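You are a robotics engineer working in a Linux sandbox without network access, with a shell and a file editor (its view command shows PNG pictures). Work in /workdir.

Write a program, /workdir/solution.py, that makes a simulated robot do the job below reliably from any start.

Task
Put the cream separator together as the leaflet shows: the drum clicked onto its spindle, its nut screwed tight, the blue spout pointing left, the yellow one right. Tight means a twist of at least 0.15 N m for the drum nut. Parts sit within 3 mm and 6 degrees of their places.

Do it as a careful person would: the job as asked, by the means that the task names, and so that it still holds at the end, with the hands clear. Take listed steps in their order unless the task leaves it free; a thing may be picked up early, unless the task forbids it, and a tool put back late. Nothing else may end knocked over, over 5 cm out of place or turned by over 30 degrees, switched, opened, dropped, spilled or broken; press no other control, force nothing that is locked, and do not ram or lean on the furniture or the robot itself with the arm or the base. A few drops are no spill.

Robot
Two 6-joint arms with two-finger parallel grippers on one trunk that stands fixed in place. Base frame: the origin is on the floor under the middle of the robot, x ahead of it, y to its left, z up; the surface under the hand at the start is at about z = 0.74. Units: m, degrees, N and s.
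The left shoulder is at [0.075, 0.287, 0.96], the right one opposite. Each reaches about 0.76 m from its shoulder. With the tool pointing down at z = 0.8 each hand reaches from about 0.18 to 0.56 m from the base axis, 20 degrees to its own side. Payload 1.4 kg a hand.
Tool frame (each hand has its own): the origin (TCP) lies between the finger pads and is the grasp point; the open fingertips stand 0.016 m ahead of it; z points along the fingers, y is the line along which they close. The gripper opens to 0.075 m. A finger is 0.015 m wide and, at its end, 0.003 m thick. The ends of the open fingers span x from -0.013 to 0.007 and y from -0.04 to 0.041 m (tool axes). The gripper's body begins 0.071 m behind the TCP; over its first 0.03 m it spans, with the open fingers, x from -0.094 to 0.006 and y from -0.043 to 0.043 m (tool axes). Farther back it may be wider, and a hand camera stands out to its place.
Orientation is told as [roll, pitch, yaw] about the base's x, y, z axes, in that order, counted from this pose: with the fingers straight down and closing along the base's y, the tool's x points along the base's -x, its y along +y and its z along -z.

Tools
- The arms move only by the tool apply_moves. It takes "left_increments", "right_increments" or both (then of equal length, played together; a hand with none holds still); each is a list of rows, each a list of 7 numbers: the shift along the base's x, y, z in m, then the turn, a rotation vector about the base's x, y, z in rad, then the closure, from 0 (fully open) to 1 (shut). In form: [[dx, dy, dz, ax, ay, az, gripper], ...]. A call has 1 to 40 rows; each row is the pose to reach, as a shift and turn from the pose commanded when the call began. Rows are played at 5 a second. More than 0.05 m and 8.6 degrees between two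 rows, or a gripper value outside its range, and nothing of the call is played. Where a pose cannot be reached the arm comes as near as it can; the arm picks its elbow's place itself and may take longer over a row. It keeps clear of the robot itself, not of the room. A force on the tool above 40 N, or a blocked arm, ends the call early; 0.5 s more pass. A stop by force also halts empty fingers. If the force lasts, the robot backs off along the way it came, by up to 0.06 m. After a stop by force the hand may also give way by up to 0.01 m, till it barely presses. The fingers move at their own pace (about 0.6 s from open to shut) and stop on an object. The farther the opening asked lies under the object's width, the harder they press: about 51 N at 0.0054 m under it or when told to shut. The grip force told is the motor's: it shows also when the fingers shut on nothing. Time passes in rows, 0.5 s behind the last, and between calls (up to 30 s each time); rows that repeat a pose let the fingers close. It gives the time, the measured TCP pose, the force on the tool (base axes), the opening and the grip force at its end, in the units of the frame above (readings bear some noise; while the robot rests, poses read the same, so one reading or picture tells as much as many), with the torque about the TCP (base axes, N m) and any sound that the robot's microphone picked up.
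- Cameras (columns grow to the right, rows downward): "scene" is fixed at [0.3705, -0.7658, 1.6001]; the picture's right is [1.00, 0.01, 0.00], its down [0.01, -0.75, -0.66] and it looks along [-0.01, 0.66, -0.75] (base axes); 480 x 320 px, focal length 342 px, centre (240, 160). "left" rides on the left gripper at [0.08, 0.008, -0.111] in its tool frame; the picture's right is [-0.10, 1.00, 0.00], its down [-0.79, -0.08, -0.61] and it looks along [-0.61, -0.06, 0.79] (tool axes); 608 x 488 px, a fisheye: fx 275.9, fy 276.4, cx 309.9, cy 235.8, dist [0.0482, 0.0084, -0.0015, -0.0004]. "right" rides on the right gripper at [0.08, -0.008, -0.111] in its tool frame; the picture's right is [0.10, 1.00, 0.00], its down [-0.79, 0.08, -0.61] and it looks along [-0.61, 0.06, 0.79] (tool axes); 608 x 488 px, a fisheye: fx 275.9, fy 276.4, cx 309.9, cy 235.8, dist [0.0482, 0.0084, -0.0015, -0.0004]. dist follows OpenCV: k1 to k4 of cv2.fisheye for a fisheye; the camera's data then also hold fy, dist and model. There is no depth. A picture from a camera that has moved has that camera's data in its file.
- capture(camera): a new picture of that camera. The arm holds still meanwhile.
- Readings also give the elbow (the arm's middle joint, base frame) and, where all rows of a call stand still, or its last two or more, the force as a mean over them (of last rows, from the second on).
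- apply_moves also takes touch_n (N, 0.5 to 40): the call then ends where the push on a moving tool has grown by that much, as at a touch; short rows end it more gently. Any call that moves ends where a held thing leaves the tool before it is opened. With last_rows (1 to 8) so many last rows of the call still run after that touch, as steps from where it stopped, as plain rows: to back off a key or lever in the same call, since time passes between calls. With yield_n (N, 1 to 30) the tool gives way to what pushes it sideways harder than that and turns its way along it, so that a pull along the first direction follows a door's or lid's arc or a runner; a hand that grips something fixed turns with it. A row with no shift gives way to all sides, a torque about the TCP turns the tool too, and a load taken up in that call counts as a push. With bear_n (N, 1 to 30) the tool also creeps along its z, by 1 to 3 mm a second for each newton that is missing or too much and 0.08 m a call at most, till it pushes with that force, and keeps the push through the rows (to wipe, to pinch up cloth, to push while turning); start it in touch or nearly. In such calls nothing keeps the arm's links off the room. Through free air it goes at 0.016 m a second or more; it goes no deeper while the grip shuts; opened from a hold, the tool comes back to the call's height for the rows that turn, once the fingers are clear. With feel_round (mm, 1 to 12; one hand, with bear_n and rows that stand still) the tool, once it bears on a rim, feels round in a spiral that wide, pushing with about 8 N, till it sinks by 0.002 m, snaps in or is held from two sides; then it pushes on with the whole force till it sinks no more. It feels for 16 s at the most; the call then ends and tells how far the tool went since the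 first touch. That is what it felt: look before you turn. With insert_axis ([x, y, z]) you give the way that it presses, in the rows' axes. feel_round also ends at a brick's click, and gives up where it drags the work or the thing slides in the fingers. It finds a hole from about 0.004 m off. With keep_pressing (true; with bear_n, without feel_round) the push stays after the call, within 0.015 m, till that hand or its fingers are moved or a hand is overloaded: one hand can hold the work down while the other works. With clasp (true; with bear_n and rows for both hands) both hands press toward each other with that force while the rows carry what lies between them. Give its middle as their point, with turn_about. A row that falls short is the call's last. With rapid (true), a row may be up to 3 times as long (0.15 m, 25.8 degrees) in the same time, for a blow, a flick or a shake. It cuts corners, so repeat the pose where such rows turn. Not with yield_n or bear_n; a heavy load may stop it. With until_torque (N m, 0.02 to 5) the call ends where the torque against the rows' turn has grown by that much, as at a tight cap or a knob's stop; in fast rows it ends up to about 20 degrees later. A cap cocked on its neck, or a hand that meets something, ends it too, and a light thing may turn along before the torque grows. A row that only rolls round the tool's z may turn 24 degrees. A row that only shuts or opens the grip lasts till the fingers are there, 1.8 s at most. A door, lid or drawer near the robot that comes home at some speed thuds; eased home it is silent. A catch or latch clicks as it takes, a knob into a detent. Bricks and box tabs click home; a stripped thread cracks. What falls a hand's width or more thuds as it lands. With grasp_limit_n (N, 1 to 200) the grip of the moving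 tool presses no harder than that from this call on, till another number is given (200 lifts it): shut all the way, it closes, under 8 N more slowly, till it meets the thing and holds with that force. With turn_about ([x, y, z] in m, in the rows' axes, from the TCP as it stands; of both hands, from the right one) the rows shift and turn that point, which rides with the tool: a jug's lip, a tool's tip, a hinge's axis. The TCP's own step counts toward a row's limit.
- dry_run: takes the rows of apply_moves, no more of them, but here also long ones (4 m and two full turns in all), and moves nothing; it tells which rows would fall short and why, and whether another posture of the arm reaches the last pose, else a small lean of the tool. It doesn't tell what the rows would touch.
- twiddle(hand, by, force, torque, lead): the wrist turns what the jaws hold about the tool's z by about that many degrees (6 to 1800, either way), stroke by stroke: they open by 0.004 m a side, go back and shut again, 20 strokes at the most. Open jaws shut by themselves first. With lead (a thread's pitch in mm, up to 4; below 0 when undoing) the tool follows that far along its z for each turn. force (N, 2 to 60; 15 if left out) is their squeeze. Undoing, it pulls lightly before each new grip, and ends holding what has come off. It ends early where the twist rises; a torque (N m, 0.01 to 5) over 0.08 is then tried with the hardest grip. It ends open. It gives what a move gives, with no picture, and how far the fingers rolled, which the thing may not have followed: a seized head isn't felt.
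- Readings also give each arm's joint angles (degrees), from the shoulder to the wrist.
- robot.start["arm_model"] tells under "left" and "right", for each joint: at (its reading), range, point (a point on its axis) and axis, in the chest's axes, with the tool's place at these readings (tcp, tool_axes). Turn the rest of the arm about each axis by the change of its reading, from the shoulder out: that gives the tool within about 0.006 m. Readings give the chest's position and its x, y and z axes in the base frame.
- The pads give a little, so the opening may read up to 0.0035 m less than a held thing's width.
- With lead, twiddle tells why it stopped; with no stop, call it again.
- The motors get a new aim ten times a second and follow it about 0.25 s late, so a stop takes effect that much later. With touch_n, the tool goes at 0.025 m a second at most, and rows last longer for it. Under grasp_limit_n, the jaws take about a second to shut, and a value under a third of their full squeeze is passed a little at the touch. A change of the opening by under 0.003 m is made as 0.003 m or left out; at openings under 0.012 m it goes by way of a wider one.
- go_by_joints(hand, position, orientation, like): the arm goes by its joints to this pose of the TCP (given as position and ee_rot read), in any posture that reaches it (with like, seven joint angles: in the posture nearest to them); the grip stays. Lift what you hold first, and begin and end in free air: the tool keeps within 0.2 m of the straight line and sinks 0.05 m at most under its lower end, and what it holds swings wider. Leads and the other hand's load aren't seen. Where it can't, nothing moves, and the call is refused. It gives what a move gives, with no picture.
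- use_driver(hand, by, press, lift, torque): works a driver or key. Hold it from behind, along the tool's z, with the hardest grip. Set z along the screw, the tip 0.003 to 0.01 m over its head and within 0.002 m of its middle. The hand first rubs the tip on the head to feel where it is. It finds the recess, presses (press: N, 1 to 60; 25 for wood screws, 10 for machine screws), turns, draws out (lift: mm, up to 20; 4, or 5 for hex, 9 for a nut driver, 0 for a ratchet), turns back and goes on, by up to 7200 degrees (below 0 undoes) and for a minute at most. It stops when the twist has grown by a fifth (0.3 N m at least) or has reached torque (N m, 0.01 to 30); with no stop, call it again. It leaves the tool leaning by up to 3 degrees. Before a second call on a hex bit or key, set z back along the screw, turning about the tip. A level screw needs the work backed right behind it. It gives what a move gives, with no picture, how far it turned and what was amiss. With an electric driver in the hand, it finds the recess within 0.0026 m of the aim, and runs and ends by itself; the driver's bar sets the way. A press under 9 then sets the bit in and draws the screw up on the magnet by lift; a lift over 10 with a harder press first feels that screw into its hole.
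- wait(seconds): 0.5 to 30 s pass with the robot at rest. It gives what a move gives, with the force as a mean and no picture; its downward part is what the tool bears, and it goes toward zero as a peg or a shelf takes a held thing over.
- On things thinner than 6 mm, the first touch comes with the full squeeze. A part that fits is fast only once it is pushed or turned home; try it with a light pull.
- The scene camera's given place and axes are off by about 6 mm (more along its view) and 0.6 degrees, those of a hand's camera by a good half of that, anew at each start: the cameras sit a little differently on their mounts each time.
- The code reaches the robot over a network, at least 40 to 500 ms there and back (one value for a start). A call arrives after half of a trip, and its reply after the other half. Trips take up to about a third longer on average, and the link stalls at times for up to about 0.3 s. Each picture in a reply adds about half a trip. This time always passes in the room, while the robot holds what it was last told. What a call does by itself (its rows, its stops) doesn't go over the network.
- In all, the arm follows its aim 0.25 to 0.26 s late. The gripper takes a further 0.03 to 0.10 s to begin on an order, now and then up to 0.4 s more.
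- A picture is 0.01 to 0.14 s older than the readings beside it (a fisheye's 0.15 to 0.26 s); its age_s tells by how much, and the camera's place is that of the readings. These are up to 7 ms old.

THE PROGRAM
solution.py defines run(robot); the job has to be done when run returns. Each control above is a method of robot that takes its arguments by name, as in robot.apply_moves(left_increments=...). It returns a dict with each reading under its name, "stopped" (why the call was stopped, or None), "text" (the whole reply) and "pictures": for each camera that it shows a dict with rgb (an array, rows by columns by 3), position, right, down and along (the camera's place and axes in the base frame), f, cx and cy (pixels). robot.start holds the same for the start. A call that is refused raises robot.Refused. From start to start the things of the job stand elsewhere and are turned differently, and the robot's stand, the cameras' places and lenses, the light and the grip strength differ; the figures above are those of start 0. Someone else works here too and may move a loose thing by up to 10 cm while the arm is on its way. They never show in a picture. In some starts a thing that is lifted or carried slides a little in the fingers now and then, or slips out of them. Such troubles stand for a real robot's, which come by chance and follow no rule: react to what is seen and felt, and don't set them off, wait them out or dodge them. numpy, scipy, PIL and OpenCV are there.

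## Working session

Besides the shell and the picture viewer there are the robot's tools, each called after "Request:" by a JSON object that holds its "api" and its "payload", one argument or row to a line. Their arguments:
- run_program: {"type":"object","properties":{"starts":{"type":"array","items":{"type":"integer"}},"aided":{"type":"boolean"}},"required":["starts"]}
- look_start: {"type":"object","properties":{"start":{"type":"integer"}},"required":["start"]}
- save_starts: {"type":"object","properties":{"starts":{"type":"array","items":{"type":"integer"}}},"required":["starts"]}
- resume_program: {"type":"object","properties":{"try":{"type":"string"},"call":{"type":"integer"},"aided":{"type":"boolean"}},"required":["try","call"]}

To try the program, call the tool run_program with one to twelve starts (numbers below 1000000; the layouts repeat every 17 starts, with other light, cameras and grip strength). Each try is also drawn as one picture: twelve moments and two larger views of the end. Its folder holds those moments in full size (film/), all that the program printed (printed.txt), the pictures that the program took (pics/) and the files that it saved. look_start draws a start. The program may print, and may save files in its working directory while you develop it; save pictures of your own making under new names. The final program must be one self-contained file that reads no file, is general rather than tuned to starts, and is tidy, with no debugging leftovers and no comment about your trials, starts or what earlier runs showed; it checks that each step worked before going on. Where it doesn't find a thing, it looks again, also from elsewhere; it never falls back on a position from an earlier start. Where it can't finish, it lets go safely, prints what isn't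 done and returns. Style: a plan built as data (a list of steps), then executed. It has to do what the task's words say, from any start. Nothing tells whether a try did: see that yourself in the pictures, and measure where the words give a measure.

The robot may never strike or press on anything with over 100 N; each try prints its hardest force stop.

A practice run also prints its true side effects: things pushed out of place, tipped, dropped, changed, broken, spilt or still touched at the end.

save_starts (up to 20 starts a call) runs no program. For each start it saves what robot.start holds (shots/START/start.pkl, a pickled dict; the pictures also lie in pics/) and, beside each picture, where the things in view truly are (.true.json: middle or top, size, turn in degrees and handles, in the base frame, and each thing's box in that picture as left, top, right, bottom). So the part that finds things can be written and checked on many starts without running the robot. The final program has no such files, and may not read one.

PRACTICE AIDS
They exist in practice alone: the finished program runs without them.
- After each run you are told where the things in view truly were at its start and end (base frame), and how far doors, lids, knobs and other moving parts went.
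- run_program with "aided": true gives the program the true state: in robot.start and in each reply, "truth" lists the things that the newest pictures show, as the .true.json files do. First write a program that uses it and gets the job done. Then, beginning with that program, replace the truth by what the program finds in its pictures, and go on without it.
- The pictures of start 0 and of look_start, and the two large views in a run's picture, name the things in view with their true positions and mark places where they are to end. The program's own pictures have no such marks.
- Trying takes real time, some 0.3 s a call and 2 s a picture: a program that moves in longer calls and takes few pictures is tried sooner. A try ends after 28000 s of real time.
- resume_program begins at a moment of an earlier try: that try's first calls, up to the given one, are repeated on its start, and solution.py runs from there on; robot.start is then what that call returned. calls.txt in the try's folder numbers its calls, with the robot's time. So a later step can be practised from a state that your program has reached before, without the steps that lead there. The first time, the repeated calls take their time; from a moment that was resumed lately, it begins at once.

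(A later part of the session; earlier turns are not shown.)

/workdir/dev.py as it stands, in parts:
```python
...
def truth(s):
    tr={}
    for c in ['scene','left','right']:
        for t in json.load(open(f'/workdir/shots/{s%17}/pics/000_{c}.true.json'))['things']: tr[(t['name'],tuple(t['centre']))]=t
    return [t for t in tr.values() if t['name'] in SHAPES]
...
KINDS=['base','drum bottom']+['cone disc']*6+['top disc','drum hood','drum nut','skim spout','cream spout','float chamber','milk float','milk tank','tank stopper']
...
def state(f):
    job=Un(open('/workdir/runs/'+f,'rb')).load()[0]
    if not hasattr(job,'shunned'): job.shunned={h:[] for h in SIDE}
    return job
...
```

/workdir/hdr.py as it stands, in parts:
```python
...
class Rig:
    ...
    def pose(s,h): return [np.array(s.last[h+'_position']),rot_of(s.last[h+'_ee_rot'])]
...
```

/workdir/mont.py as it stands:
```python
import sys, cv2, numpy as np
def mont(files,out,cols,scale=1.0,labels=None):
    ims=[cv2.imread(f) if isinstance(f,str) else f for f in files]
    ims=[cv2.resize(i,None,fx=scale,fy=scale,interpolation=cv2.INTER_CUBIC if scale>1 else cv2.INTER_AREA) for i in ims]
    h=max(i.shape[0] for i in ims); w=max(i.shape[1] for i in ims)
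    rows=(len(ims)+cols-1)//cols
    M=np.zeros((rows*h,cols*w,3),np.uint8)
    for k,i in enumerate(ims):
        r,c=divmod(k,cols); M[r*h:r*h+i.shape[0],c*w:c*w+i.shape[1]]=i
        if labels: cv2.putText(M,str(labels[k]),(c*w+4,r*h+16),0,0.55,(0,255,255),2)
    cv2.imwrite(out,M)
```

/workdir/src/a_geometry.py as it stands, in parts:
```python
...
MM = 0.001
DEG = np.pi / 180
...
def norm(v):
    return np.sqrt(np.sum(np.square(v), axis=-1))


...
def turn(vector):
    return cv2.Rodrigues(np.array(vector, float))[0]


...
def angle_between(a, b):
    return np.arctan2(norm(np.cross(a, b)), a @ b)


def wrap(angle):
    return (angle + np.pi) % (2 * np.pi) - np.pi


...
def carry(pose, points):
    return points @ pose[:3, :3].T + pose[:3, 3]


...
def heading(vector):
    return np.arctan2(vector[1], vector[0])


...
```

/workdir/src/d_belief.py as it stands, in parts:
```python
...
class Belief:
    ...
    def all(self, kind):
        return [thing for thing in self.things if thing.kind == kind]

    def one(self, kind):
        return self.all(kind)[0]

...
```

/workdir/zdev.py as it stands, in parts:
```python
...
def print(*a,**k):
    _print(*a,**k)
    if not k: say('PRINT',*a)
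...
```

Request:
{"api": "run_program", "payload": {
  "starts": [9,10,11,12,13,14,15,16],
  "aided": true
}}

```text
start 9: the program ran to its end; ended at 92 s after 41 calls; force stops 0; side effects: none; picture: runs/039_start9/film.png
truly, at the start (base frame, m): cone disc middle [0.232, -0.249, 0.771], turned -91.0 degrees; cone disc middle [0.23, -0.337, 0.771], turned -91.0 degrees; cone disc middle [0.229, -0.425, 0.771], turned -91.0 degrees; cone disc middle [0.32, -0.25, 0.771], turned -91.0 degrees; cone disc middle [0.318, -0.338, 0.771], turned -91.0 degrees; cone disc middle [0.317, -0.426, 0.771], turned -91.0 degrees; top disc middle [0.408, -0.251, 0.777], turned -91.0 degrees; drum hood middle [0.232, 0.106, 0.769], turned -84.0 degrees; skim spout middle [0.214, 0.256, 0.765], turned 87.0 degrees; cream spout middle [0.39, 0.235, 0.765], turned 74.0 degrees; float chamber middle [0.345, 0.485, 0.758], turned -22.0 degrees; milk float middle [0.218, -0.013, 0.748], turned -11.0 degrees; milk tank middle [0.6, 0.298, 0.79], turned 23.0 degrees; tank stopper middle [0.405, -0.427, 0.813], turned -91.0 degrees; drum bottom middle [0.295, -0.143, 0.762], turned -155.0 degrees; drum nut middle [0.496, -0.214, 0.746], turned 154.0 degrees
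truly, at the end (base frame, m): cone disc middle [0.232, -0.249, 0.771], turned -91.0 degrees; cone disc middle [0.23, -0.337, 0.771], turned -91.0 degrees; cone disc middle [0.229, -0.425, 0.771], turned -91.0 degrees; cone disc middle [0.32, -0.25, 0.771], turned -91.0 degrees; cone disc middle [0.318, -0.338, 0.771], turned -91.0 degrees; cone disc middle [0.317, -0.426, 0.771], turned -91.0 degrees; top disc middle [0.408, -0.251, 0.777], turned -91.0 degrees; drum hood middle [0.232, 0.106, 0.769], turned -84.0 degrees; skim spout middle [0.214, 0.256, 0.765], turned 87.0 degrees; cream spout middle [0.39, 0.235, 0.765], turned 74.0 degrees; float chamber middle [0.345, 0.485, 0.758], turned -22.0 degrees; milk float middle [0.218, -0.013, 0.748], turned -11.0 degrees; milk tank middle [0.6, 0.298, 0.79], turned 23.0 degrees; tank stopper middle [0.405, -0.427, 0.813], turned -91.0 degrees; drum bottom middle [0.295, -0.143, 0.762], turned -155.0 degrees; drum nut middle [0.496, -0.214, 0.746], turned 154.0 degrees

start 10: the program ran to its end; ended at 99 s after 41 calls; force stops 0; side effects: none; picture: runs/039_start10/film.png
truly, at the start (base frame, m): cone disc middle [0.197, -0.203, 0.771], turned -84.0 degrees; cone disc middle [0.206, -0.291, 0.771], turned -84.0 degrees; cone disc middle [0.215, -0.378, 0.771], turned -84.0 degrees; cone disc middle [0.285, -0.194, 0.771], turned -84.0 degrees; cone disc middle [0.293, -0.282, 0.771], turned -84.0 degrees; cone disc middle [0.302, -0.369, 0.771], turned -84.0 degrees; top disc middle [0.372, -0.185, 0.777], turned -84.0 degrees; drum hood middle [0.246, 0.12, 0.769], turned 123.0 degrees; skim spout middle [0.249, 0.314, 0.765], turned 96.0 degrees; cream spout middle [0.428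, 0.271, 0.765], turned 71.0 degrees; float chamber middle [0.289, 0.505, 0.758], turned 92.0 degrees; milk float middle [0.558, 0.021, 0.748], turned 4.0 degrees; milk tank middle [0.648, 0.28, 0.79], turned 58.0 degrees; tank stopper middle [0.39, -0.36, 0.813], turned -84.0 degrees; drum bottom middle [0.241, 0.003, 0.762], turned 105.0 degrees; drum nut middle [0.544, -0.043, 0.746], turned -175.0 degrees
truly, at the end (base frame, m): cone disc middle [0.197, -0.203, 0.771], turned -84.0 degrees; cone disc middle [0.206, -0.291, 0.771], turned -84.0 degrees; cone disc middle [0.215, -0.378, 0.771], turned -84.0 degrees; cone disc middle [0.285, -0.194, 0.771], turned -84.0 degrees; cone disc middle [0.293, -0.282, 0.771], turned -84.0 degrees; cone disc middle [0.302, -0.369, 0.771], turned -84.0 degrees; top disc middle [0.372, -0.185, 0.777], turned -84.0 degrees; drum hood middle [0.246, 0.12, 0.769], turned 123.0 degrees; skim spout middle [0.249, 0.314, 0.765], turned 96.0 degrees; cream spout middle [0.428, 0.271, 0.765], turned 71.0 degrees; float chamber middle [0.289, 0.505, 0.758], turned 92.0 degrees; milk float middle [0.558, 0.021, 0.748], turned 4.0 degrees; milk tank middle [0.648, 0.28, 0.79], turned 58.0 degrees; tank stopper middle [0.39, -0.36, 0.813], turned -84.0 degrees; drum bottom middle [0.241, 0.003, 0.762], turned 105.0 degrees; drum nut middle [0.544, -0.043, 0.746], turned -175.0 degrees

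start 11: the program ran to its end; ended at 91 s after 41 calls; force stops 0; side effects: none; picture: runs/039_start11/film.png
truly, at the start (base frame, m): cone disc middle [0.308, -0.242, 0.771], turned -90.0 degrees; cone disc middle [0.308, -0.33, 0.771], turned -90.0 degrees; cone disc middle [0.309, -0.418, 0.771], turned -90.0 degrees; cone disc middle [0.396, -0.241, 0.771], turned -90.0 degrees; cone disc middle [0.396, -0.329, 0.771], turned -90.0 degrees; cone disc middle [0.397, -0.417, 0.771], turned -90.0 degrees; top disc middle [0.484, -0.24, 0.777], turned -90.0 degrees; drum hood middle [0.495, -0.026, 0.769], turned 108.0 degrees; skim spout middle [0.23, 0.251, 0.765], turned 97.0 degrees; cream spout middle [0.381, 0.193, 0.765], turned 98.0 degrees; float chamber middle [0.301, 0.481, 0.758], turned 27.0 degrees; milk float middle [0.234, 0.029, 0.748], turned -92.0 degrees; milk tank middle [0.622, 0.231, 0.79], turned 123.0 degrees; tank stopper middle [0.485, -0.416, 0.813], turned -90.0 degrees; drum bottom middle [0.263, -0.075, 0.762], turned 70.0 degrees; drum nut middle [0.449, -0.132, 0.746], turned -136.0 degrees
truly, at the end (base frame, m): cone disc middle [0.308, -0.242, 0.771], turned -90.0 degrees; cone disc middle [0.308, -0.33, 0.771], turned -90.0 degrees; cone disc middle [0.309, -0.418, 0.771], turned -90.0 degrees; cone disc middle [0.396, -0.241, 0.771], turned -90.0 degrees; cone disc middle [0.396, -0.329, 0.771], turned -90.0 degrees; cone disc middle [0.397, -0.417, 0.771], turned -90.0 degrees; top disc middle [0.484, -0.24, 0.777], turned -90.0 degrees; drum hood middle [0.495, -0.026, 0.769], turned 108.0 degrees; skim spout middle [0.23, 0.251, 0.765], turned 97.0 degrees; cream spout middle [0.381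, 0.193, 0.765], turned 98.0 degrees; float chamber middle [0.301, 0.481, 0.758], turned 27.0 degrees; milk tank middle [0.622, 0.231, 0.79], turned 123.0 degrees; tank stopper middle [0.485, -0.416, 0.813], turned -90.0 degrees; drum bottom middle [0.263, -0.075, 0.762], turned 70.0 degrees; drying board middle [0.396, -0.329, 0.762], turned -90.0 degrees

start 12: the program ran to its end; ended at 97 s after 41 calls; force stops 0; side effects: none; picture: runs/039_start12/film.png
truly, at the start (base frame, m): cone disc middle [0.207, -0.158, 0.771], turned -92.0 degrees; cone disc middle [0.203, -0.246, 0.771], turned -92.0 degrees; cone disc middle [0.2, -0.334, 0.771], turned -92.0 degrees; cone disc middle [0.294, -0.161, 0.771], turned -92.0 degrees; cone disc middle [0.291, -0.249, 0.771], turned -92.0 degrees; cone disc middle [0.288, -0.337, 0.771], turned -92.0 degrees; top disc middle [0.382, -0.164, 0.777], turned -92.0 degrees; drum hood middle [0.576, 0.139, 0.769], turned 73.0 degrees; skim spout middle [0.238, 0.39, 0.765], turned 97.0 degrees; cream spout middle [0.418, 0.237, 0.765], turned 86.0 degrees; float chamber middle [0.314, 0.601, 0.758], turned -83.0 degrees; milk float middle [0.422, -0.007, 0.748], turned 75.0 degrees; milk tank middle [0.624, 0.337, 0.79], turned 49.0 degrees; tank stopper middle [0.376, -0.34, 0.813], turned -92.0 degrees; drum bottom middle [0.236, 0.104, 0.762], turned 123.0 degrees; drum nut middle [0.428, -0.347, 0.753], turned 88.0 degrees
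truly, at the end (base frame, m): cone disc middle [0.207, -0.158, 0.771], turned -92.0 degrees; cone disc middle [0.203, -0.246, 0.771], turned -92.0 degrees; cone disc middle [0.2, -0.334, 0.771], turned -92.0 degrees; cone disc middle [0.294, -0.161, 0.771], turned -92.0 degrees; cone disc middle [0.291, -0.249, 0.771], turned -92.0 degrees; cone disc middle [0.288, -0.337, 0.771], turned -92.0 degrees; top disc middle [0.382, -0.164, 0.777], turned -92.0 degrees; drum hood middle [0.576, 0.139, 0.769], turned 73.0 degrees; skim spout middle [0.238, 0.39, 0.765], turned 97.0 degrees; cream spout middle [0.418, 0.237, 0.765], turned 86.0 degrees; float chamber middle [0.314, 0.601, 0.758], turned -83.0 degrees; milk float middle [0.422, -0.007, 0.748], turned 75.0 degrees; milk tank middle [0.624, 0.337, 0.79], turned 49.0 degrees; tank stopper middle [0.376, -0.34, 0.813], turned -92.0 degrees; drum bottom middle [0.236, 0.104, 0.762], turned 123.0 degrees; drum nut middle [0.428, -0.347, 0.753], turned 88.0 degrees

start 13: the program ran to its end; ended at 105 s after 41 calls; force stops 0; side effects: none; picture: runs/039_start13/film.png
truly, at the start (base frame, m): cone disc middle [0.331, -0.146, 0.771], turned -76.0 degrees; cone disc middle [0.352, -0.231, 0.771], turned -76.0 degrees; cone disc middle [0.373, -0.317, 0.771], turned -76.0 degrees; cone disc middle [0.416, -0.125, 0.771], turned -76.0 degrees; cone disc middle [0.437, -0.21, 0.771], turned -76.0 degrees; cone disc middle [0.459, -0.295, 0.771], turned -76.0 degrees; top disc middle [0.501, -0.103, 0.777], turned -76.0 degrees; drum hood middle [0.313, 0.237, 0.769], turned -139.0 degrees; skim spout middle [0.297, 0.425, 0.765], turned 73.0 degrees; cream spout middle [0.49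, 0.374, 0.765], turned 96.0 degrees; float chamber middle [0.689, 0.376, 0.758], turned 30.0 degrees; milk float middle [0.276, 0.134, 0.748], turned -118.0 degrees; milk tank middle [0.687, 0.166, 0.79], turned -103.0 degrees; tank stopper middle [0.544, -0.274, 0.813], turned -76.0 degrees; drum bottom middle [0.26, 0.027, 0.784], turned -115.0 degrees; drum nut middle [0.42, 0.04, 0.751], turned -43.0 degrees
truly, at the end (base frame, m): cone disc middle [0.352, -0.231, 0.771], turned -76.0 degrees; cone disc middle [0.373, -0.317, 0.771], turned -76.0 degrees; cone disc middle [0.437, -0.21, 0.771], turned -76.0 degrees; cone disc middle [0.459, -0.295, 0.771], turned -76.0 degrees; top disc middle [0.501, -0.103, 0.777], turned -76.0 degrees; drum hood middle [0.313, 0.237, 0.769], turned -139.0 degrees; skim spout middle [0.297, 0.425, 0.765], turned 73.0 degrees; cream spout middle [0.49, 0.374, 0.765], turned 96.0 degrees; float chamber middle [0.689, 0.376, 0.758], turned 30.0 degrees; milk float middle [0.276, 0.134, 0.748], turned -118.0 degrees; milk tank middle [0.687, 0.166, 0.79], turned -103.0 degrees; tank stopper middle [0.544, -0.274, 0.813], turned -76.0 degrees; drum nut middle [0.42, 0.04, 0.751], turned -43.0 degrees

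start 14: the program ran to its end; ended at 95 s after 41 calls; force stops 0; side effects: none; picture: runs/039_start14/film.png
truly, at the start (base frame, m): cone disc middle [0.243, -0.219, 0.771], turned -88.0 degrees; cone disc middle [0.246, -0.307, 0.771], turned -88.0 degrees; cone disc middle [0.25, -0.395, 0.771], turned -88.0 degrees; cone disc middle [0.331, -0.215, 0.771], turned -88.0 degrees; cone disc middle [0.334, -0.303, 0.771], turned -88.0 degrees; cone disc middle [0.337, -0.391, 0.771], turned -88.0 degrees; top disc middle [0.419, -0.212, 0.777], turned -88.0 degrees; drum hood middle [0.237, 0.137, 0.769], turned -78.0 degrees; skim spout middle [0.231, 0.306, 0.765], turned 86.0 degrees; cream spout middle [0.403, 0.2, 0.765], turned -95.0 degrees; float chamber middle [0.386, 0.435, 0.758], turned -64.0 degrees; milk float middle [0.505, 0.027, 0.748], turned -93.0 degrees; milk tank middle [0.611, 0.303, 0.79], turned -37.0 degrees; tank stopper middle [0.425, -0.388, 0.813], turned -88.0 degrees; drum bottom middle [0.234, -0.11, 0.762], turned 169.0 degrees; drum nut middle [0.44, -0.118, 0.746], turned 96.0 degrees
truly, at the end (base frame, m): cone disc middle [0.243, -0.219, 0.771], turned -88.0 degrees; cone disc middle [0.246, -0.307, 0.771], turned -88.0 degrees; cone disc middle [0.25, -0.395, 0.771], turned -88.0 degrees; cone disc middle [0.331, -0.215, 0.771], turned -88.0 degrees; cone disc middle [0.334, -0.303, 0.771], turned -88.0 degrees; cone disc middle [0.337, -0.391, 0.771], turned -88.0 degrees; top disc middle [0.419, -0.212, 0.777], turned -88.0 degrees; drum hood middle [0.237, 0.137, 0.769], turned -78.0 degrees; skim spout middle [0.231, 0.306, 0.765], turned 86.0 degrees; cream spout middle [0.403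, 0.2, 0.765], turned -95.0 degrees; float chamber middle [0.386, 0.435, 0.758], turned -64.0 degrees; milk float middle [0.505, 0.027, 0.748], turned -93.0 degrees; milk tank middle [0.611, 0.303, 0.79], turned -37.0 degrees; tank stopper middle [0.425, -0.388, 0.813], turned -88.0 degrees; drum bottom middle [0.234, -0.11, 0.762], turned 169.0 degrees; drum nut middle [0.44, -0.118, 0.746], turned 96.0 degrees

start 15: the program ran to its end; ended at 95 s after 41 calls; force stops 0; side effects: none; picture: runs/039_start15/film.png
truly, at the start (base frame, m): cone disc middle [0.265, -0.272, 0.771], turned -65.0 degrees; cone disc middle [0.302, -0.352, 0.771], turned -65.0 degrees; cone disc middle [0.339, -0.432, 0.771], turned -65.0 degrees; cone disc middle [0.345, -0.235, 0.771], turned -65.0 degrees; cone disc middle [0.382, -0.315, 0.771], turned -65.0 degrees; cone disc middle [0.419, -0.395, 0.771], turned -65.0 degrees; top disc middle [0.425, -0.198, 0.777], turned -65.0 degrees; drum hood middle [0.547, 0.173, 0.769], turned 23.0 degrees; skim spout middle [0.262, 0.301, 0.765], turned 88.0 degrees; cream spout middle [0.43, 0.269, 0.765], turned 92.0 degrees; float chamber middle [0.382, 0.494, 0.758], turned 1.0 degrees; milk float middle [0.326, 0.094, 0.748], turned 31.0 degrees; milk tank middle [0.743, 0.256, 0.79], turned 124.0 degrees; tank stopper middle [0.499, -0.358, 0.813], turned -65.0 degrees; drum bottom middle [0.268, -0.078, 0.762], turned 168.0 degrees; drum nut middle [0.525, 0.073, 0.746], turned -171.0 degrees
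truly, at the end (base frame, m): cone disc middle [0.265, -0.272, 0.771], turned -65.0 degrees; cone disc middle [0.302, -0.352, 0.771], turned -65.0 degrees; cone disc middle [0.339, -0.432, 0.771], turned -65.0 degrees; cone disc middle [0.345, -0.235, 0.771], turned -65.0 degrees; cone disc middle [0.382, -0.315, 0.771], turned -65.0 degrees; cone disc middle [0.419, -0.395, 0.771], turned -65.0 degrees; top disc middle [0.425, -0.198, 0.777], turned -65.0 degrees; drum hood middle [0.547, 0.173, 0.769], turned 23.0 degrees; skim spout middle [0.262, 0.301, 0.765], turned 88.0 degrees; cream spout middle [0.43, 0.269, 0.765], turned 92.0 degrees; float chamber middle [0.382, 0.494, 0.758], turned 1.0 degrees; milk float middle [0.326, 0.094, 0.748], turned 31.0 degrees; milk tank middle [0.743, 0.256, 0.79], turned 124.0 degrees; tank stopper middle [0.499, -0.358, 0.813], turned -65.0 degrees; drum bottom middle [0.268, -0.078, 0.762], turned 168.0 degrees; drum nut middle [0.525, 0.073, 0.746], turned -171.0 degrees

start 16: the program ran to its end; ended at 107 s after 41 calls; force stops 0; side effects: none; picture: runs/039_start16/film.png
truly, at the start (base frame, m): cone disc middle [0.253, -0.129, 0.771], turned -76.0 degrees; cone disc middle [0.274, -0.214, 0.771], turned -76.0 degrees; cone disc middle [0.296, -0.299, 0.771], turned -76.0 degrees; cone disc middle [0.338, -0.107, 0.771], turned -76.0 degrees; cone disc middle [0.36, -0.192, 0.771], turned -76.0 degrees; cone disc middle [0.381, -0.278, 0.771], turned -76.0 degrees; top disc middle [0.423, -0.085, 0.777], turned -76.0 degrees; drum hood middle [0.278, 0.196, 0.769], turned 149.0 degrees; skim spout middle [0.268, 0.397, 0.765], turned 87.0 degrees; cream spout middle [0.422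, 0.374, 0.765], turned 89.0 degrees; float chamber middle [0.37, 0.581, 0.758], turned 166.0 degrees; milk float middle [0.305, 0.032, 0.748], turned -87.0 degrees; milk tank middle [0.603, 0.385, 0.79], turned -176.0 degrees; tank stopper middle [0.467, -0.256, 0.813], turned -76.0 degrees; drum bottom middle [0.487, 0.025, 0.762], turned -88.0 degrees; drum nut middle [0.639, -0.049, 0.746], turned 120.0 degrees
truly, at the end (base frame, m): cone disc middle [0.274, -0.214, 0.771], turned -76.0 degrees; cone disc middle [0.296, -0.299, 0.771], turned -76.0 degrees; cone disc middle [0.338, -0.107, 0.771], turned -76.0 degrees; cone disc middle [0.36, -0.192, 0.771], turned -76.0 degrees; cone disc middle [0.381, -0.278, 0.771], turned -76.0 degrees; top disc middle [0.423, -0.085, 0.777], turned -76.0 degrees; drum hood middle [0.278, 0.196, 0.769], turned 149.0 degrees; skim spout middle [0.268, 0.397, 0.765], turned 87.0 degrees; cream spout middle [0.422, 0.374, 0.765], turned 89.0 degrees; float chamber middle [0.37, 0.581, 0.758], turned 166.0 degrees; milk float middle [0.305, 0.032, 0.748], turned -87.0 degrees; milk tank middle [0.603, 0.385, 0.79], turned -176.0 degrees; tank stopper middle [0.467, -0.256, 0.813], turned -76.0 degrees; drum bottom middle [0.487, 0.025, 0.762], turned -88.0 degrees; drum nut middle [0.639, -0.049, 0.746], turned 120.0 degrees
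```

```bash
cd /workdir; cat > t26.py <<'E'
from dev import *
from scipy.optimize import linear_sum_assignment
def audit(job,s):
    B=job.belief; T=truth(s); E=[]
    for k in dict.fromkeys(KINDS[1:]):
        ts=[t for t in T if t['name']==k]; bs=[b for b in B.all(k) if b.pose is not None]
        if len(bs)<len(ts): print('MISSING',k)
        if not bs: continue
        tp=np.array([np.array(t['centre'])-(0.039*turn(t['yaw']*DEG*Z)[:,0] if 'spout' in k else 0) for t in ts]); bp=np.array([carry(b.pose,b.middle) for b in bs])
        for i,j in zip(*linear_sum_assignment(norm(tp[:,None]-bp))):
            E.append((k,tp[i],bp[j],angle_between(bs[j].pose[:3,2],Z)/DEG-ts[i]['tilt'],wrap(heading(bs[j].pose[:,0])-ts[i]['yaw']*DEG)/DEG if 'spout' in k else 0))
    tp=np.array([e[1] for e in E]); bp=np.array([e[2] for e in E]); ok=np.array([e[0]!='drum bottom' for e in E])
    c=tp[ok].mean(0); d=(bp-tp)[ok]; th=np.sum(np.cross(tp[ok]-c,d)[:,2])/np.sum((tp[ok]-c)[:,:2]**2); res=bp-tp-d.mean(0)-th*np.cross(Z,tp-c)
    b=B.one('base').pose
    print(s,'base',b[:2,3]*1000,f'yaw{heading(b[:,0])/DEG:.1f} frame',d.mean(0)*1000,f'{th/DEG:.1f}',[(e[0],(r*1000).round().tolist(),round(e[3]),round(e[4])) for e,r in zip(E,res) if norm(r)>(4 if e[0]!='drum bottom' else 14)*MM or abs(e[3])>5 or abs(e[4])>3])
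if __name__=='__main__':
  for a in sys.argv[1:]:
    for d in sorted(glob.glob(f'runs/{a}_*')): audit(state(d[5:]+'/state00.pkl'),int(d.split('start')[1]))
E
python3 t26.py 039; grep -h "PRINT\|SEARCH\|found" runs/039*/trace.txt
```

```text
10 base [342.21  29.72] yaw0.6 frame [-11.96  -0.71   0.15] 0.6 []
11 base [358.01 -17.37] yaw-0.1 frame [3.33 2.49 0.12] 0.1 []
12 base [356.54  81.19] yaw0.4 frame [ 1.51 45.27 -0.19] 2.2 [('drum bottom', [6.0, -40.0, 1.0], 0, 0), ('cone disc', [-4.0, -40.0, 1.0], 0, 0), ('cone disc', [-6.0, -40.0, 0.0], 0, 0), ('cone disc', [-9.0, -40.0, 0.0], 0, 0), ('cone disc', [-3.0, -43.0, 1.0], 0, 0), ('cone disc', [-6.0, -43.0, 1.0], 0, 0), ('cone disc', [-8.0, -43.0, 1.0], 0, 0), ('top disc', [-3.0, -46.0, -0.0], 0, 0), ('drum hood', [8.0, -51.0, -0.0], 0, 0), ('drum nut', [-19.0, 617.0, -5.0], -5, 0), ('skim spout', [13.0, -40.0, 0.0], 0, 0), ('cream spout', [8.0, -46.0, 0.0], 0, 0), ('float chamber', [21.0, -42.0, 1.0], 1, 0), ('milk float', [2.0, -46.0, 1.0], 0, 0), ('milk tank', [13.0, -52.0, 0.0], 0, 0), ('tank stopper', [-9.0, -46.0, -0.0], 0, 0)]
13 base [402.41 132.63] yaw-0.1 frame [-2.61  2.36  0.12] -0.0 []
14 base [357.23  31.12] yaw0.3 frame [2.89 0.87 0.15] 0.4 []
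15 base [402.92  26.8 ] yaw-0.1 frame [-2.16 -3.49  0.14] -0.0 []
16 base [399.66 134.3 ] yaw0.1 frame [-5.24  3.79  0.17] 0.2 []
9 base [359.47  -9.95] yaw1.5 frame [6.88 9.38 0.16] 1.5 []
```

```bash
cd /workdir; ls; wc -l src/*; cat mk.py; cat zdev.py
```

```text
arm.py
ba0.py
ba1.py
ba2.py
ba3.py
ba_a.pkl
ba_b.pkl
ba_c.pkl
ba_d.pkl
cal0.py
cal1.py
cal5.pkl
cams0.pkl
colours.pkl
dev.py
ed.py
ev.py
exp1.py
exp2.py
exp3.py
exp4.py
exp5.py
fing.py
fitk.py
fitshape.py
hdr.py
kin.py
lib.py
map0.pkl
map1.pkl
map2.pkl
map3.pkl
map4.pkl
map5.pkl
map6.pkl
map7.pkl
map8.pkl
mk.py
mont.py
o1.txt
o2.txt
pics
plot.py
rep.py
runs
sh.py
sh2.py
shapes0.py
shots
solution.py
src
src_bak1
start0
sv0.pkl
sv1.pkl
sv2.pkl
sv3.pkl
sv4.pkl
sv5.pkl
sv6.pkl
sv7.pkl
sv8.pkl
t1.py
t10.py
t11.py
t12.py
t13.py
t14.py
t15.py
t16.py
t17.py
t18.py
t19.py
t2.py
t20.py
t21.py
t22.py
t23.py
t24.py
t25.py
t26.py
t3.py
t4.py
t5.py
t6.py
t7.py
t8.py
t9.py
tri.py
v
vis.py
x1.py
x2.py
x3.py
x4.py
x5.py
x6.py
x7.py
x8.py
zdev.py
zoom.py
   191 src/a_geometry.py
   199 src/b_shapes.py
   201 src/c_picture.py
   237 src/d_belief.py
   112 src/e_room.py
   172 src/f_finding.py
   218 src/g_rig.py
   314 src/h_planning.py
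   579 src/i_job.py
  2223 total
import sys,glob
a=dict(x.split('=',1) for x in sys.argv[1:])
src=''.join(open(f).read() for f in sorted(glob.glob('/workdir/src/[a-y]_*.py')))
if 'final' not in a:
    src+=open('/workdir/zdev.py').read()+f"\nRESUME={a.get('resume')!r}\nMAXTRIES={a.get('tries','TRIES')}\nLAST={a.get('last','len(PLAN)')}\n"
    if 'extra' in a: src+=open(a['extra']).read()
compile(src,'solution.py','exec'); open('/workdir/solution.py','w').write(src)


# ================= dev only
import pickle,os,json,time,sys
np.set_printoptions(suppress=True,linewidth=200,precision=1)
class Spy:
    def __init__(s,r,n=0): s.r=r; s.start=r.start; s.Refused=r.Refused; s.n=n; s.t=0
    def __getattr__(s,name):
        f=getattr(s.r,name)
        def g(**kw):
            r=f(**kw); s.n+=1; s.t=r.get('t',s.t)
            if name not in('capture','dry_run'):
                x=' | '.join(l for l in r['text'].split('\n') if not l.startswith(('stops so far','t:','left_','right_','chest','left joints','right joints')))
                if x: say('NOTE',x[:400])
            if name=='dry_run' and 'short' in r['text']: say('DRY',r['text'][:300])
            return r
        return g
SPY=[None]; LOGF=open('trace.txt','w') if 'runs/' in os.getcwd() or 1 else None
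def say(*a): print(f'[{SPY[0].n} {SPY[0].t:.0f}]',*a,file=LOGF,flush=True)
def rel(job,t):
    p=inverse(job.belief.one('base').pose)@job.belief.where(t); return f'{p[:3,3]*1000} tilt{p[:2,2]/DEG} yaw{heading(p[:,0])/DEG:.0f}'
def short(k): return k.split()[0][:4] if 'spout' in k or k.startswith('top') else k.split()[-1][:4]
def wrap_method(cls,name,before=None,after=None):
    f=getattr(cls,name)
    def g(self,*a,**k):
        if before: before(self,*a,**k)
        r=f(self,*a,**k)
        if after: after(self,r,*a,**k)
        return r
    setattr(cls,name,g)
CUR={}
def after_pic(rig,p,hand): CUR['pic']=p
QS={}
wrap_method(Belief,'see',after=lambda B,q,p,t,*a: QS.__setitem__(t,q))
wrap_method(Job,'look',before=lambda *a: QS.clear())
_print=print
def print(*a,**k):
    _print(*a,**k)
    if not k: say('PRINT',*a)
def after_look(job,_,hand,*a):
    Q=QS
    p=CUR['pic']; B=job.belief; t=B.held(hand) or CUR.get('thing') or B.one('base')
    if t.pose is None: t=B.one('base')
    say('look',hand[0],' '.join(f'{short(k.kind)}{q:.2f}'.replace('0.','.') +'!'*k.missed for k,q in Q.items() if q is not None and (q<0.5 and not k.fitted or k is t or k.kind=='base')),'|',short(t.kind),rel(job,t))
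    E=np.vstack([B.visible_edges(p,x,B.where(x))[0] for x in B.known()])
    pickle.dump(dict(jpg=cv2.imencode('.png',np.ascontiguousarray(p.rgb[...,::-1]))[1],focal=p.focal,centre=p.centre,bend=p.bend,pose=p.pose,edges=E.astype(np.float32),target=carry(B.where(t),t.middle),half=t.body.reach*1.3+0.025,things=[(x.kind,B.where(x),x.holder) for x in B.known()],tool=B.tool(hand),width=job.rig.width(hand),hand=hand),open(f'look{SPY[0].n:04}.pkl','wb'))
def after_move(rig,r,hand,postures,pace,free=True):
    t=rig.belief.held(hand)
    if t and JOB and norm(rig.belief.where(t)[:2,3]-rig.belief.one('base').pose[:2,3])<0.03 or not free: say('  move',pace*1000,'err',(tool_at(hand,rig.joints(hand))-tool_at(hand,np.array(postures[-1])))[:3,3]*1000,rel(JOB[0],t) if t else '','F',np.array(rig.reply.get(hand+'_mean force',rig.reply[hand+'_contact_force'])))
def before_take(job,thing,g):
    if not g: return
    CUR['thing']=thing; T=thing.pose@g.pose
    say('TAKE',thing.kind,g.hand,f'cost{g.cost:.1f} w{g.grip.width} tilt{np.arctan2(g.pose[2,0],-g.pose[2,2])/-DEG:.0f} h{g.pose[2,3]*1000:.0f}',T[:3,3]*1000,joints_for(g.hand,T)/DEG,'STAGE' if g.stage is not None else '')
JOB=[]
wrap_method(Job,'chart',before=lambda job,P: pickle.dump([(dict(rgb=p.rgb,f=p.focal[0],fy=p.focal[1],cx=p.centre[0]+.5,cy=p.centre[1]+.5,dist=p.bend[:4][::-1]),p.hand,{h:vars(r) for h,r in p.readings.items()}) for p in P],open('survey.pkl','wb')))
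wrap_method(Job,'push',after=lambda job,r,t,part,f: say('  push',f,rel(job,t)))
wrap_method(Rig,'picture',after=after_pic); wrap_method(Job,'look',after=after_look); wrap_method(Rig,'move',after=after_move); wrap_method(Job,'approach',before=before_take)
wrap_method(Rig,'set_opening',after=lambda rig,r,hand,o,force=200: say('  grip',f'{o*1000:.0f}->{rig.width(hand)*1000:.1f} {rig.reply[hand+"_grip_force"]}N') if o==0 else None)
def after_play(rig,r,hand,commands,**k):
    F=np.array(rig.reply[hand+'_contact_force'])
    if norm(F)>16: say('  FORCE',F)
wrap_method(Rig,'play',after=after_play)
SERVO=open('servo.txt','w')
def before_learn(sv,q,d,trail):
    if JOB:
        rig=JOB[0].rig; hand=[h for h in SIDE if rig.servos[h] is sv][0]; t=rig.belief.held(hand)
        print(hand,(t.kind if t else 'none').replace(' ','_'),*np.round(np.r_[rig.joints(hand)/DEG,d,trail/DEG,sv.trail(q,d)/DEG],2),file=SERVO,flush=True)
wrap_method(Servo,'learn',before=before_learn)
wrap_method(Rig,'rub',after=lambda rig,r,hand,*a,**k: say('  RUB',rel(JOB[0],rig.belief.held(hand))))
wrap_method(Rig,'wind',after=lambda rig,r,hand,tools: say('  wind',f'{difference(tools[-1],tools[0])[5]/DEG:.0f} twist {r:.2f} T',rig.reply[hand+'_ft_torque'][2],rig.sounds))
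def truth_now(job,kind):
    if 'truth' not in SPY[0].start: return
    T=SPY[0].capture(camera='scene')['truth']
    say('TRUTH',[(t['name'],t['centre'],t['yaw'],t['tilt'],t['foot_top_z']) for t in T if t['name']==kind and t['centre'][2]>0.8])
wrap_method(Job,'persist',after=lambda job,r,w,t,step: truth_now(job,step.kind))
wrap_method(Job,'search',before=lambda job,t,*a: say('SEARCH',t.kind),after=lambda job,r,t,*a: say('  found',t.pose is not None and rel(job,t)))
class Pk(pickle.Pickler):
    def persistent_id(s,o):
        if isinstance(o,Spy): return 'robot'
        if o is SPY[0].Refused: return 'robot'
        if isinstance(o,Turned): return ('shape',ALLSH().index(o))
    def reducer_override(s,o):
        if isinstance(o,type) and globals().get(o.__name__) is o and o.__module__==__name__: return (eval,(o.__name__,))
        return NotImplemented
def ALLSH(): return [x for v in SHAPES.values() for x in v if x is not NOZZLE_TIP]+[PEG,COLLAR,HOLDER,COLUMN,TRUNK,NOZZLE_TIP]
class Un(pickle.Unpickler):
    def persistent_load(s,i): return SPY[0] if i=='robot' else ALLSH()[i[1]]
    def find_class(s,m,n):
        if n=='eval': return lambda x: globals()[x]
        return super().find_class(m,n)
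def checkpoint(job,i):
    with open(f'state{i:02}.pkl','wb') as f: Pk(f).dump((job,i,SPY[0].n,SPY[0].t))
    say('CHECKPOINT',i,'call',SPY[0].n)
def truth_all(job):
    if 'truth' in SPY[0].start: say('END',[(short(t['name']),t['yaw'],t['tilt'],t['foot_top_z'][0]) for t in SPY[0].capture(camera='scene')['truth'] if t['name'] in SHAPES])
def fixup(job):
    for t in job.belief.things: t.shapes=SHAPES[t.kind]
    job.troubles=(Trouble,SPY[0].Refused,np.linalg.LinAlgError)
    if not hasattr(job,'shunned'):
        job.shunned={h:[] for h in SIDE}; job.hand='left'; job.belief.one('base').fitted=True
        for t in job.belief.things: t.missed=t.faint=False
def run(robot):
    global TRIES; TRIES=MAXTRIES
    SPY[0]=spy=Spy(robot)
    if RESUME: job,first,spy.n,spy.t=Un(open('/workdir/runs/'+RESUME,'rb')).load(); JOB.append(job); fixup(job)
    else:
        job=Job(spy); JOB.append(job); job.survey(); first=0
        say('survey',job.belief.one('base').pose[:3,3]*1000,[t.kind for t in job.belief.things if t.pose is None])
    try:
        if 'before' in globals(): first=before(job)
        for i in range(first,LAST):
            checkpoint(job,i); getattr(job,PLAN[i][0])(PLAN[i][1])
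        checkpoint(job,LAST)
        if 'extra' in globals(): extra(job)
    except job.troubles as e: print('TROUBLE',e)
    if LAST==len(PLAN): job.withdraw(); truth_all(job)
```

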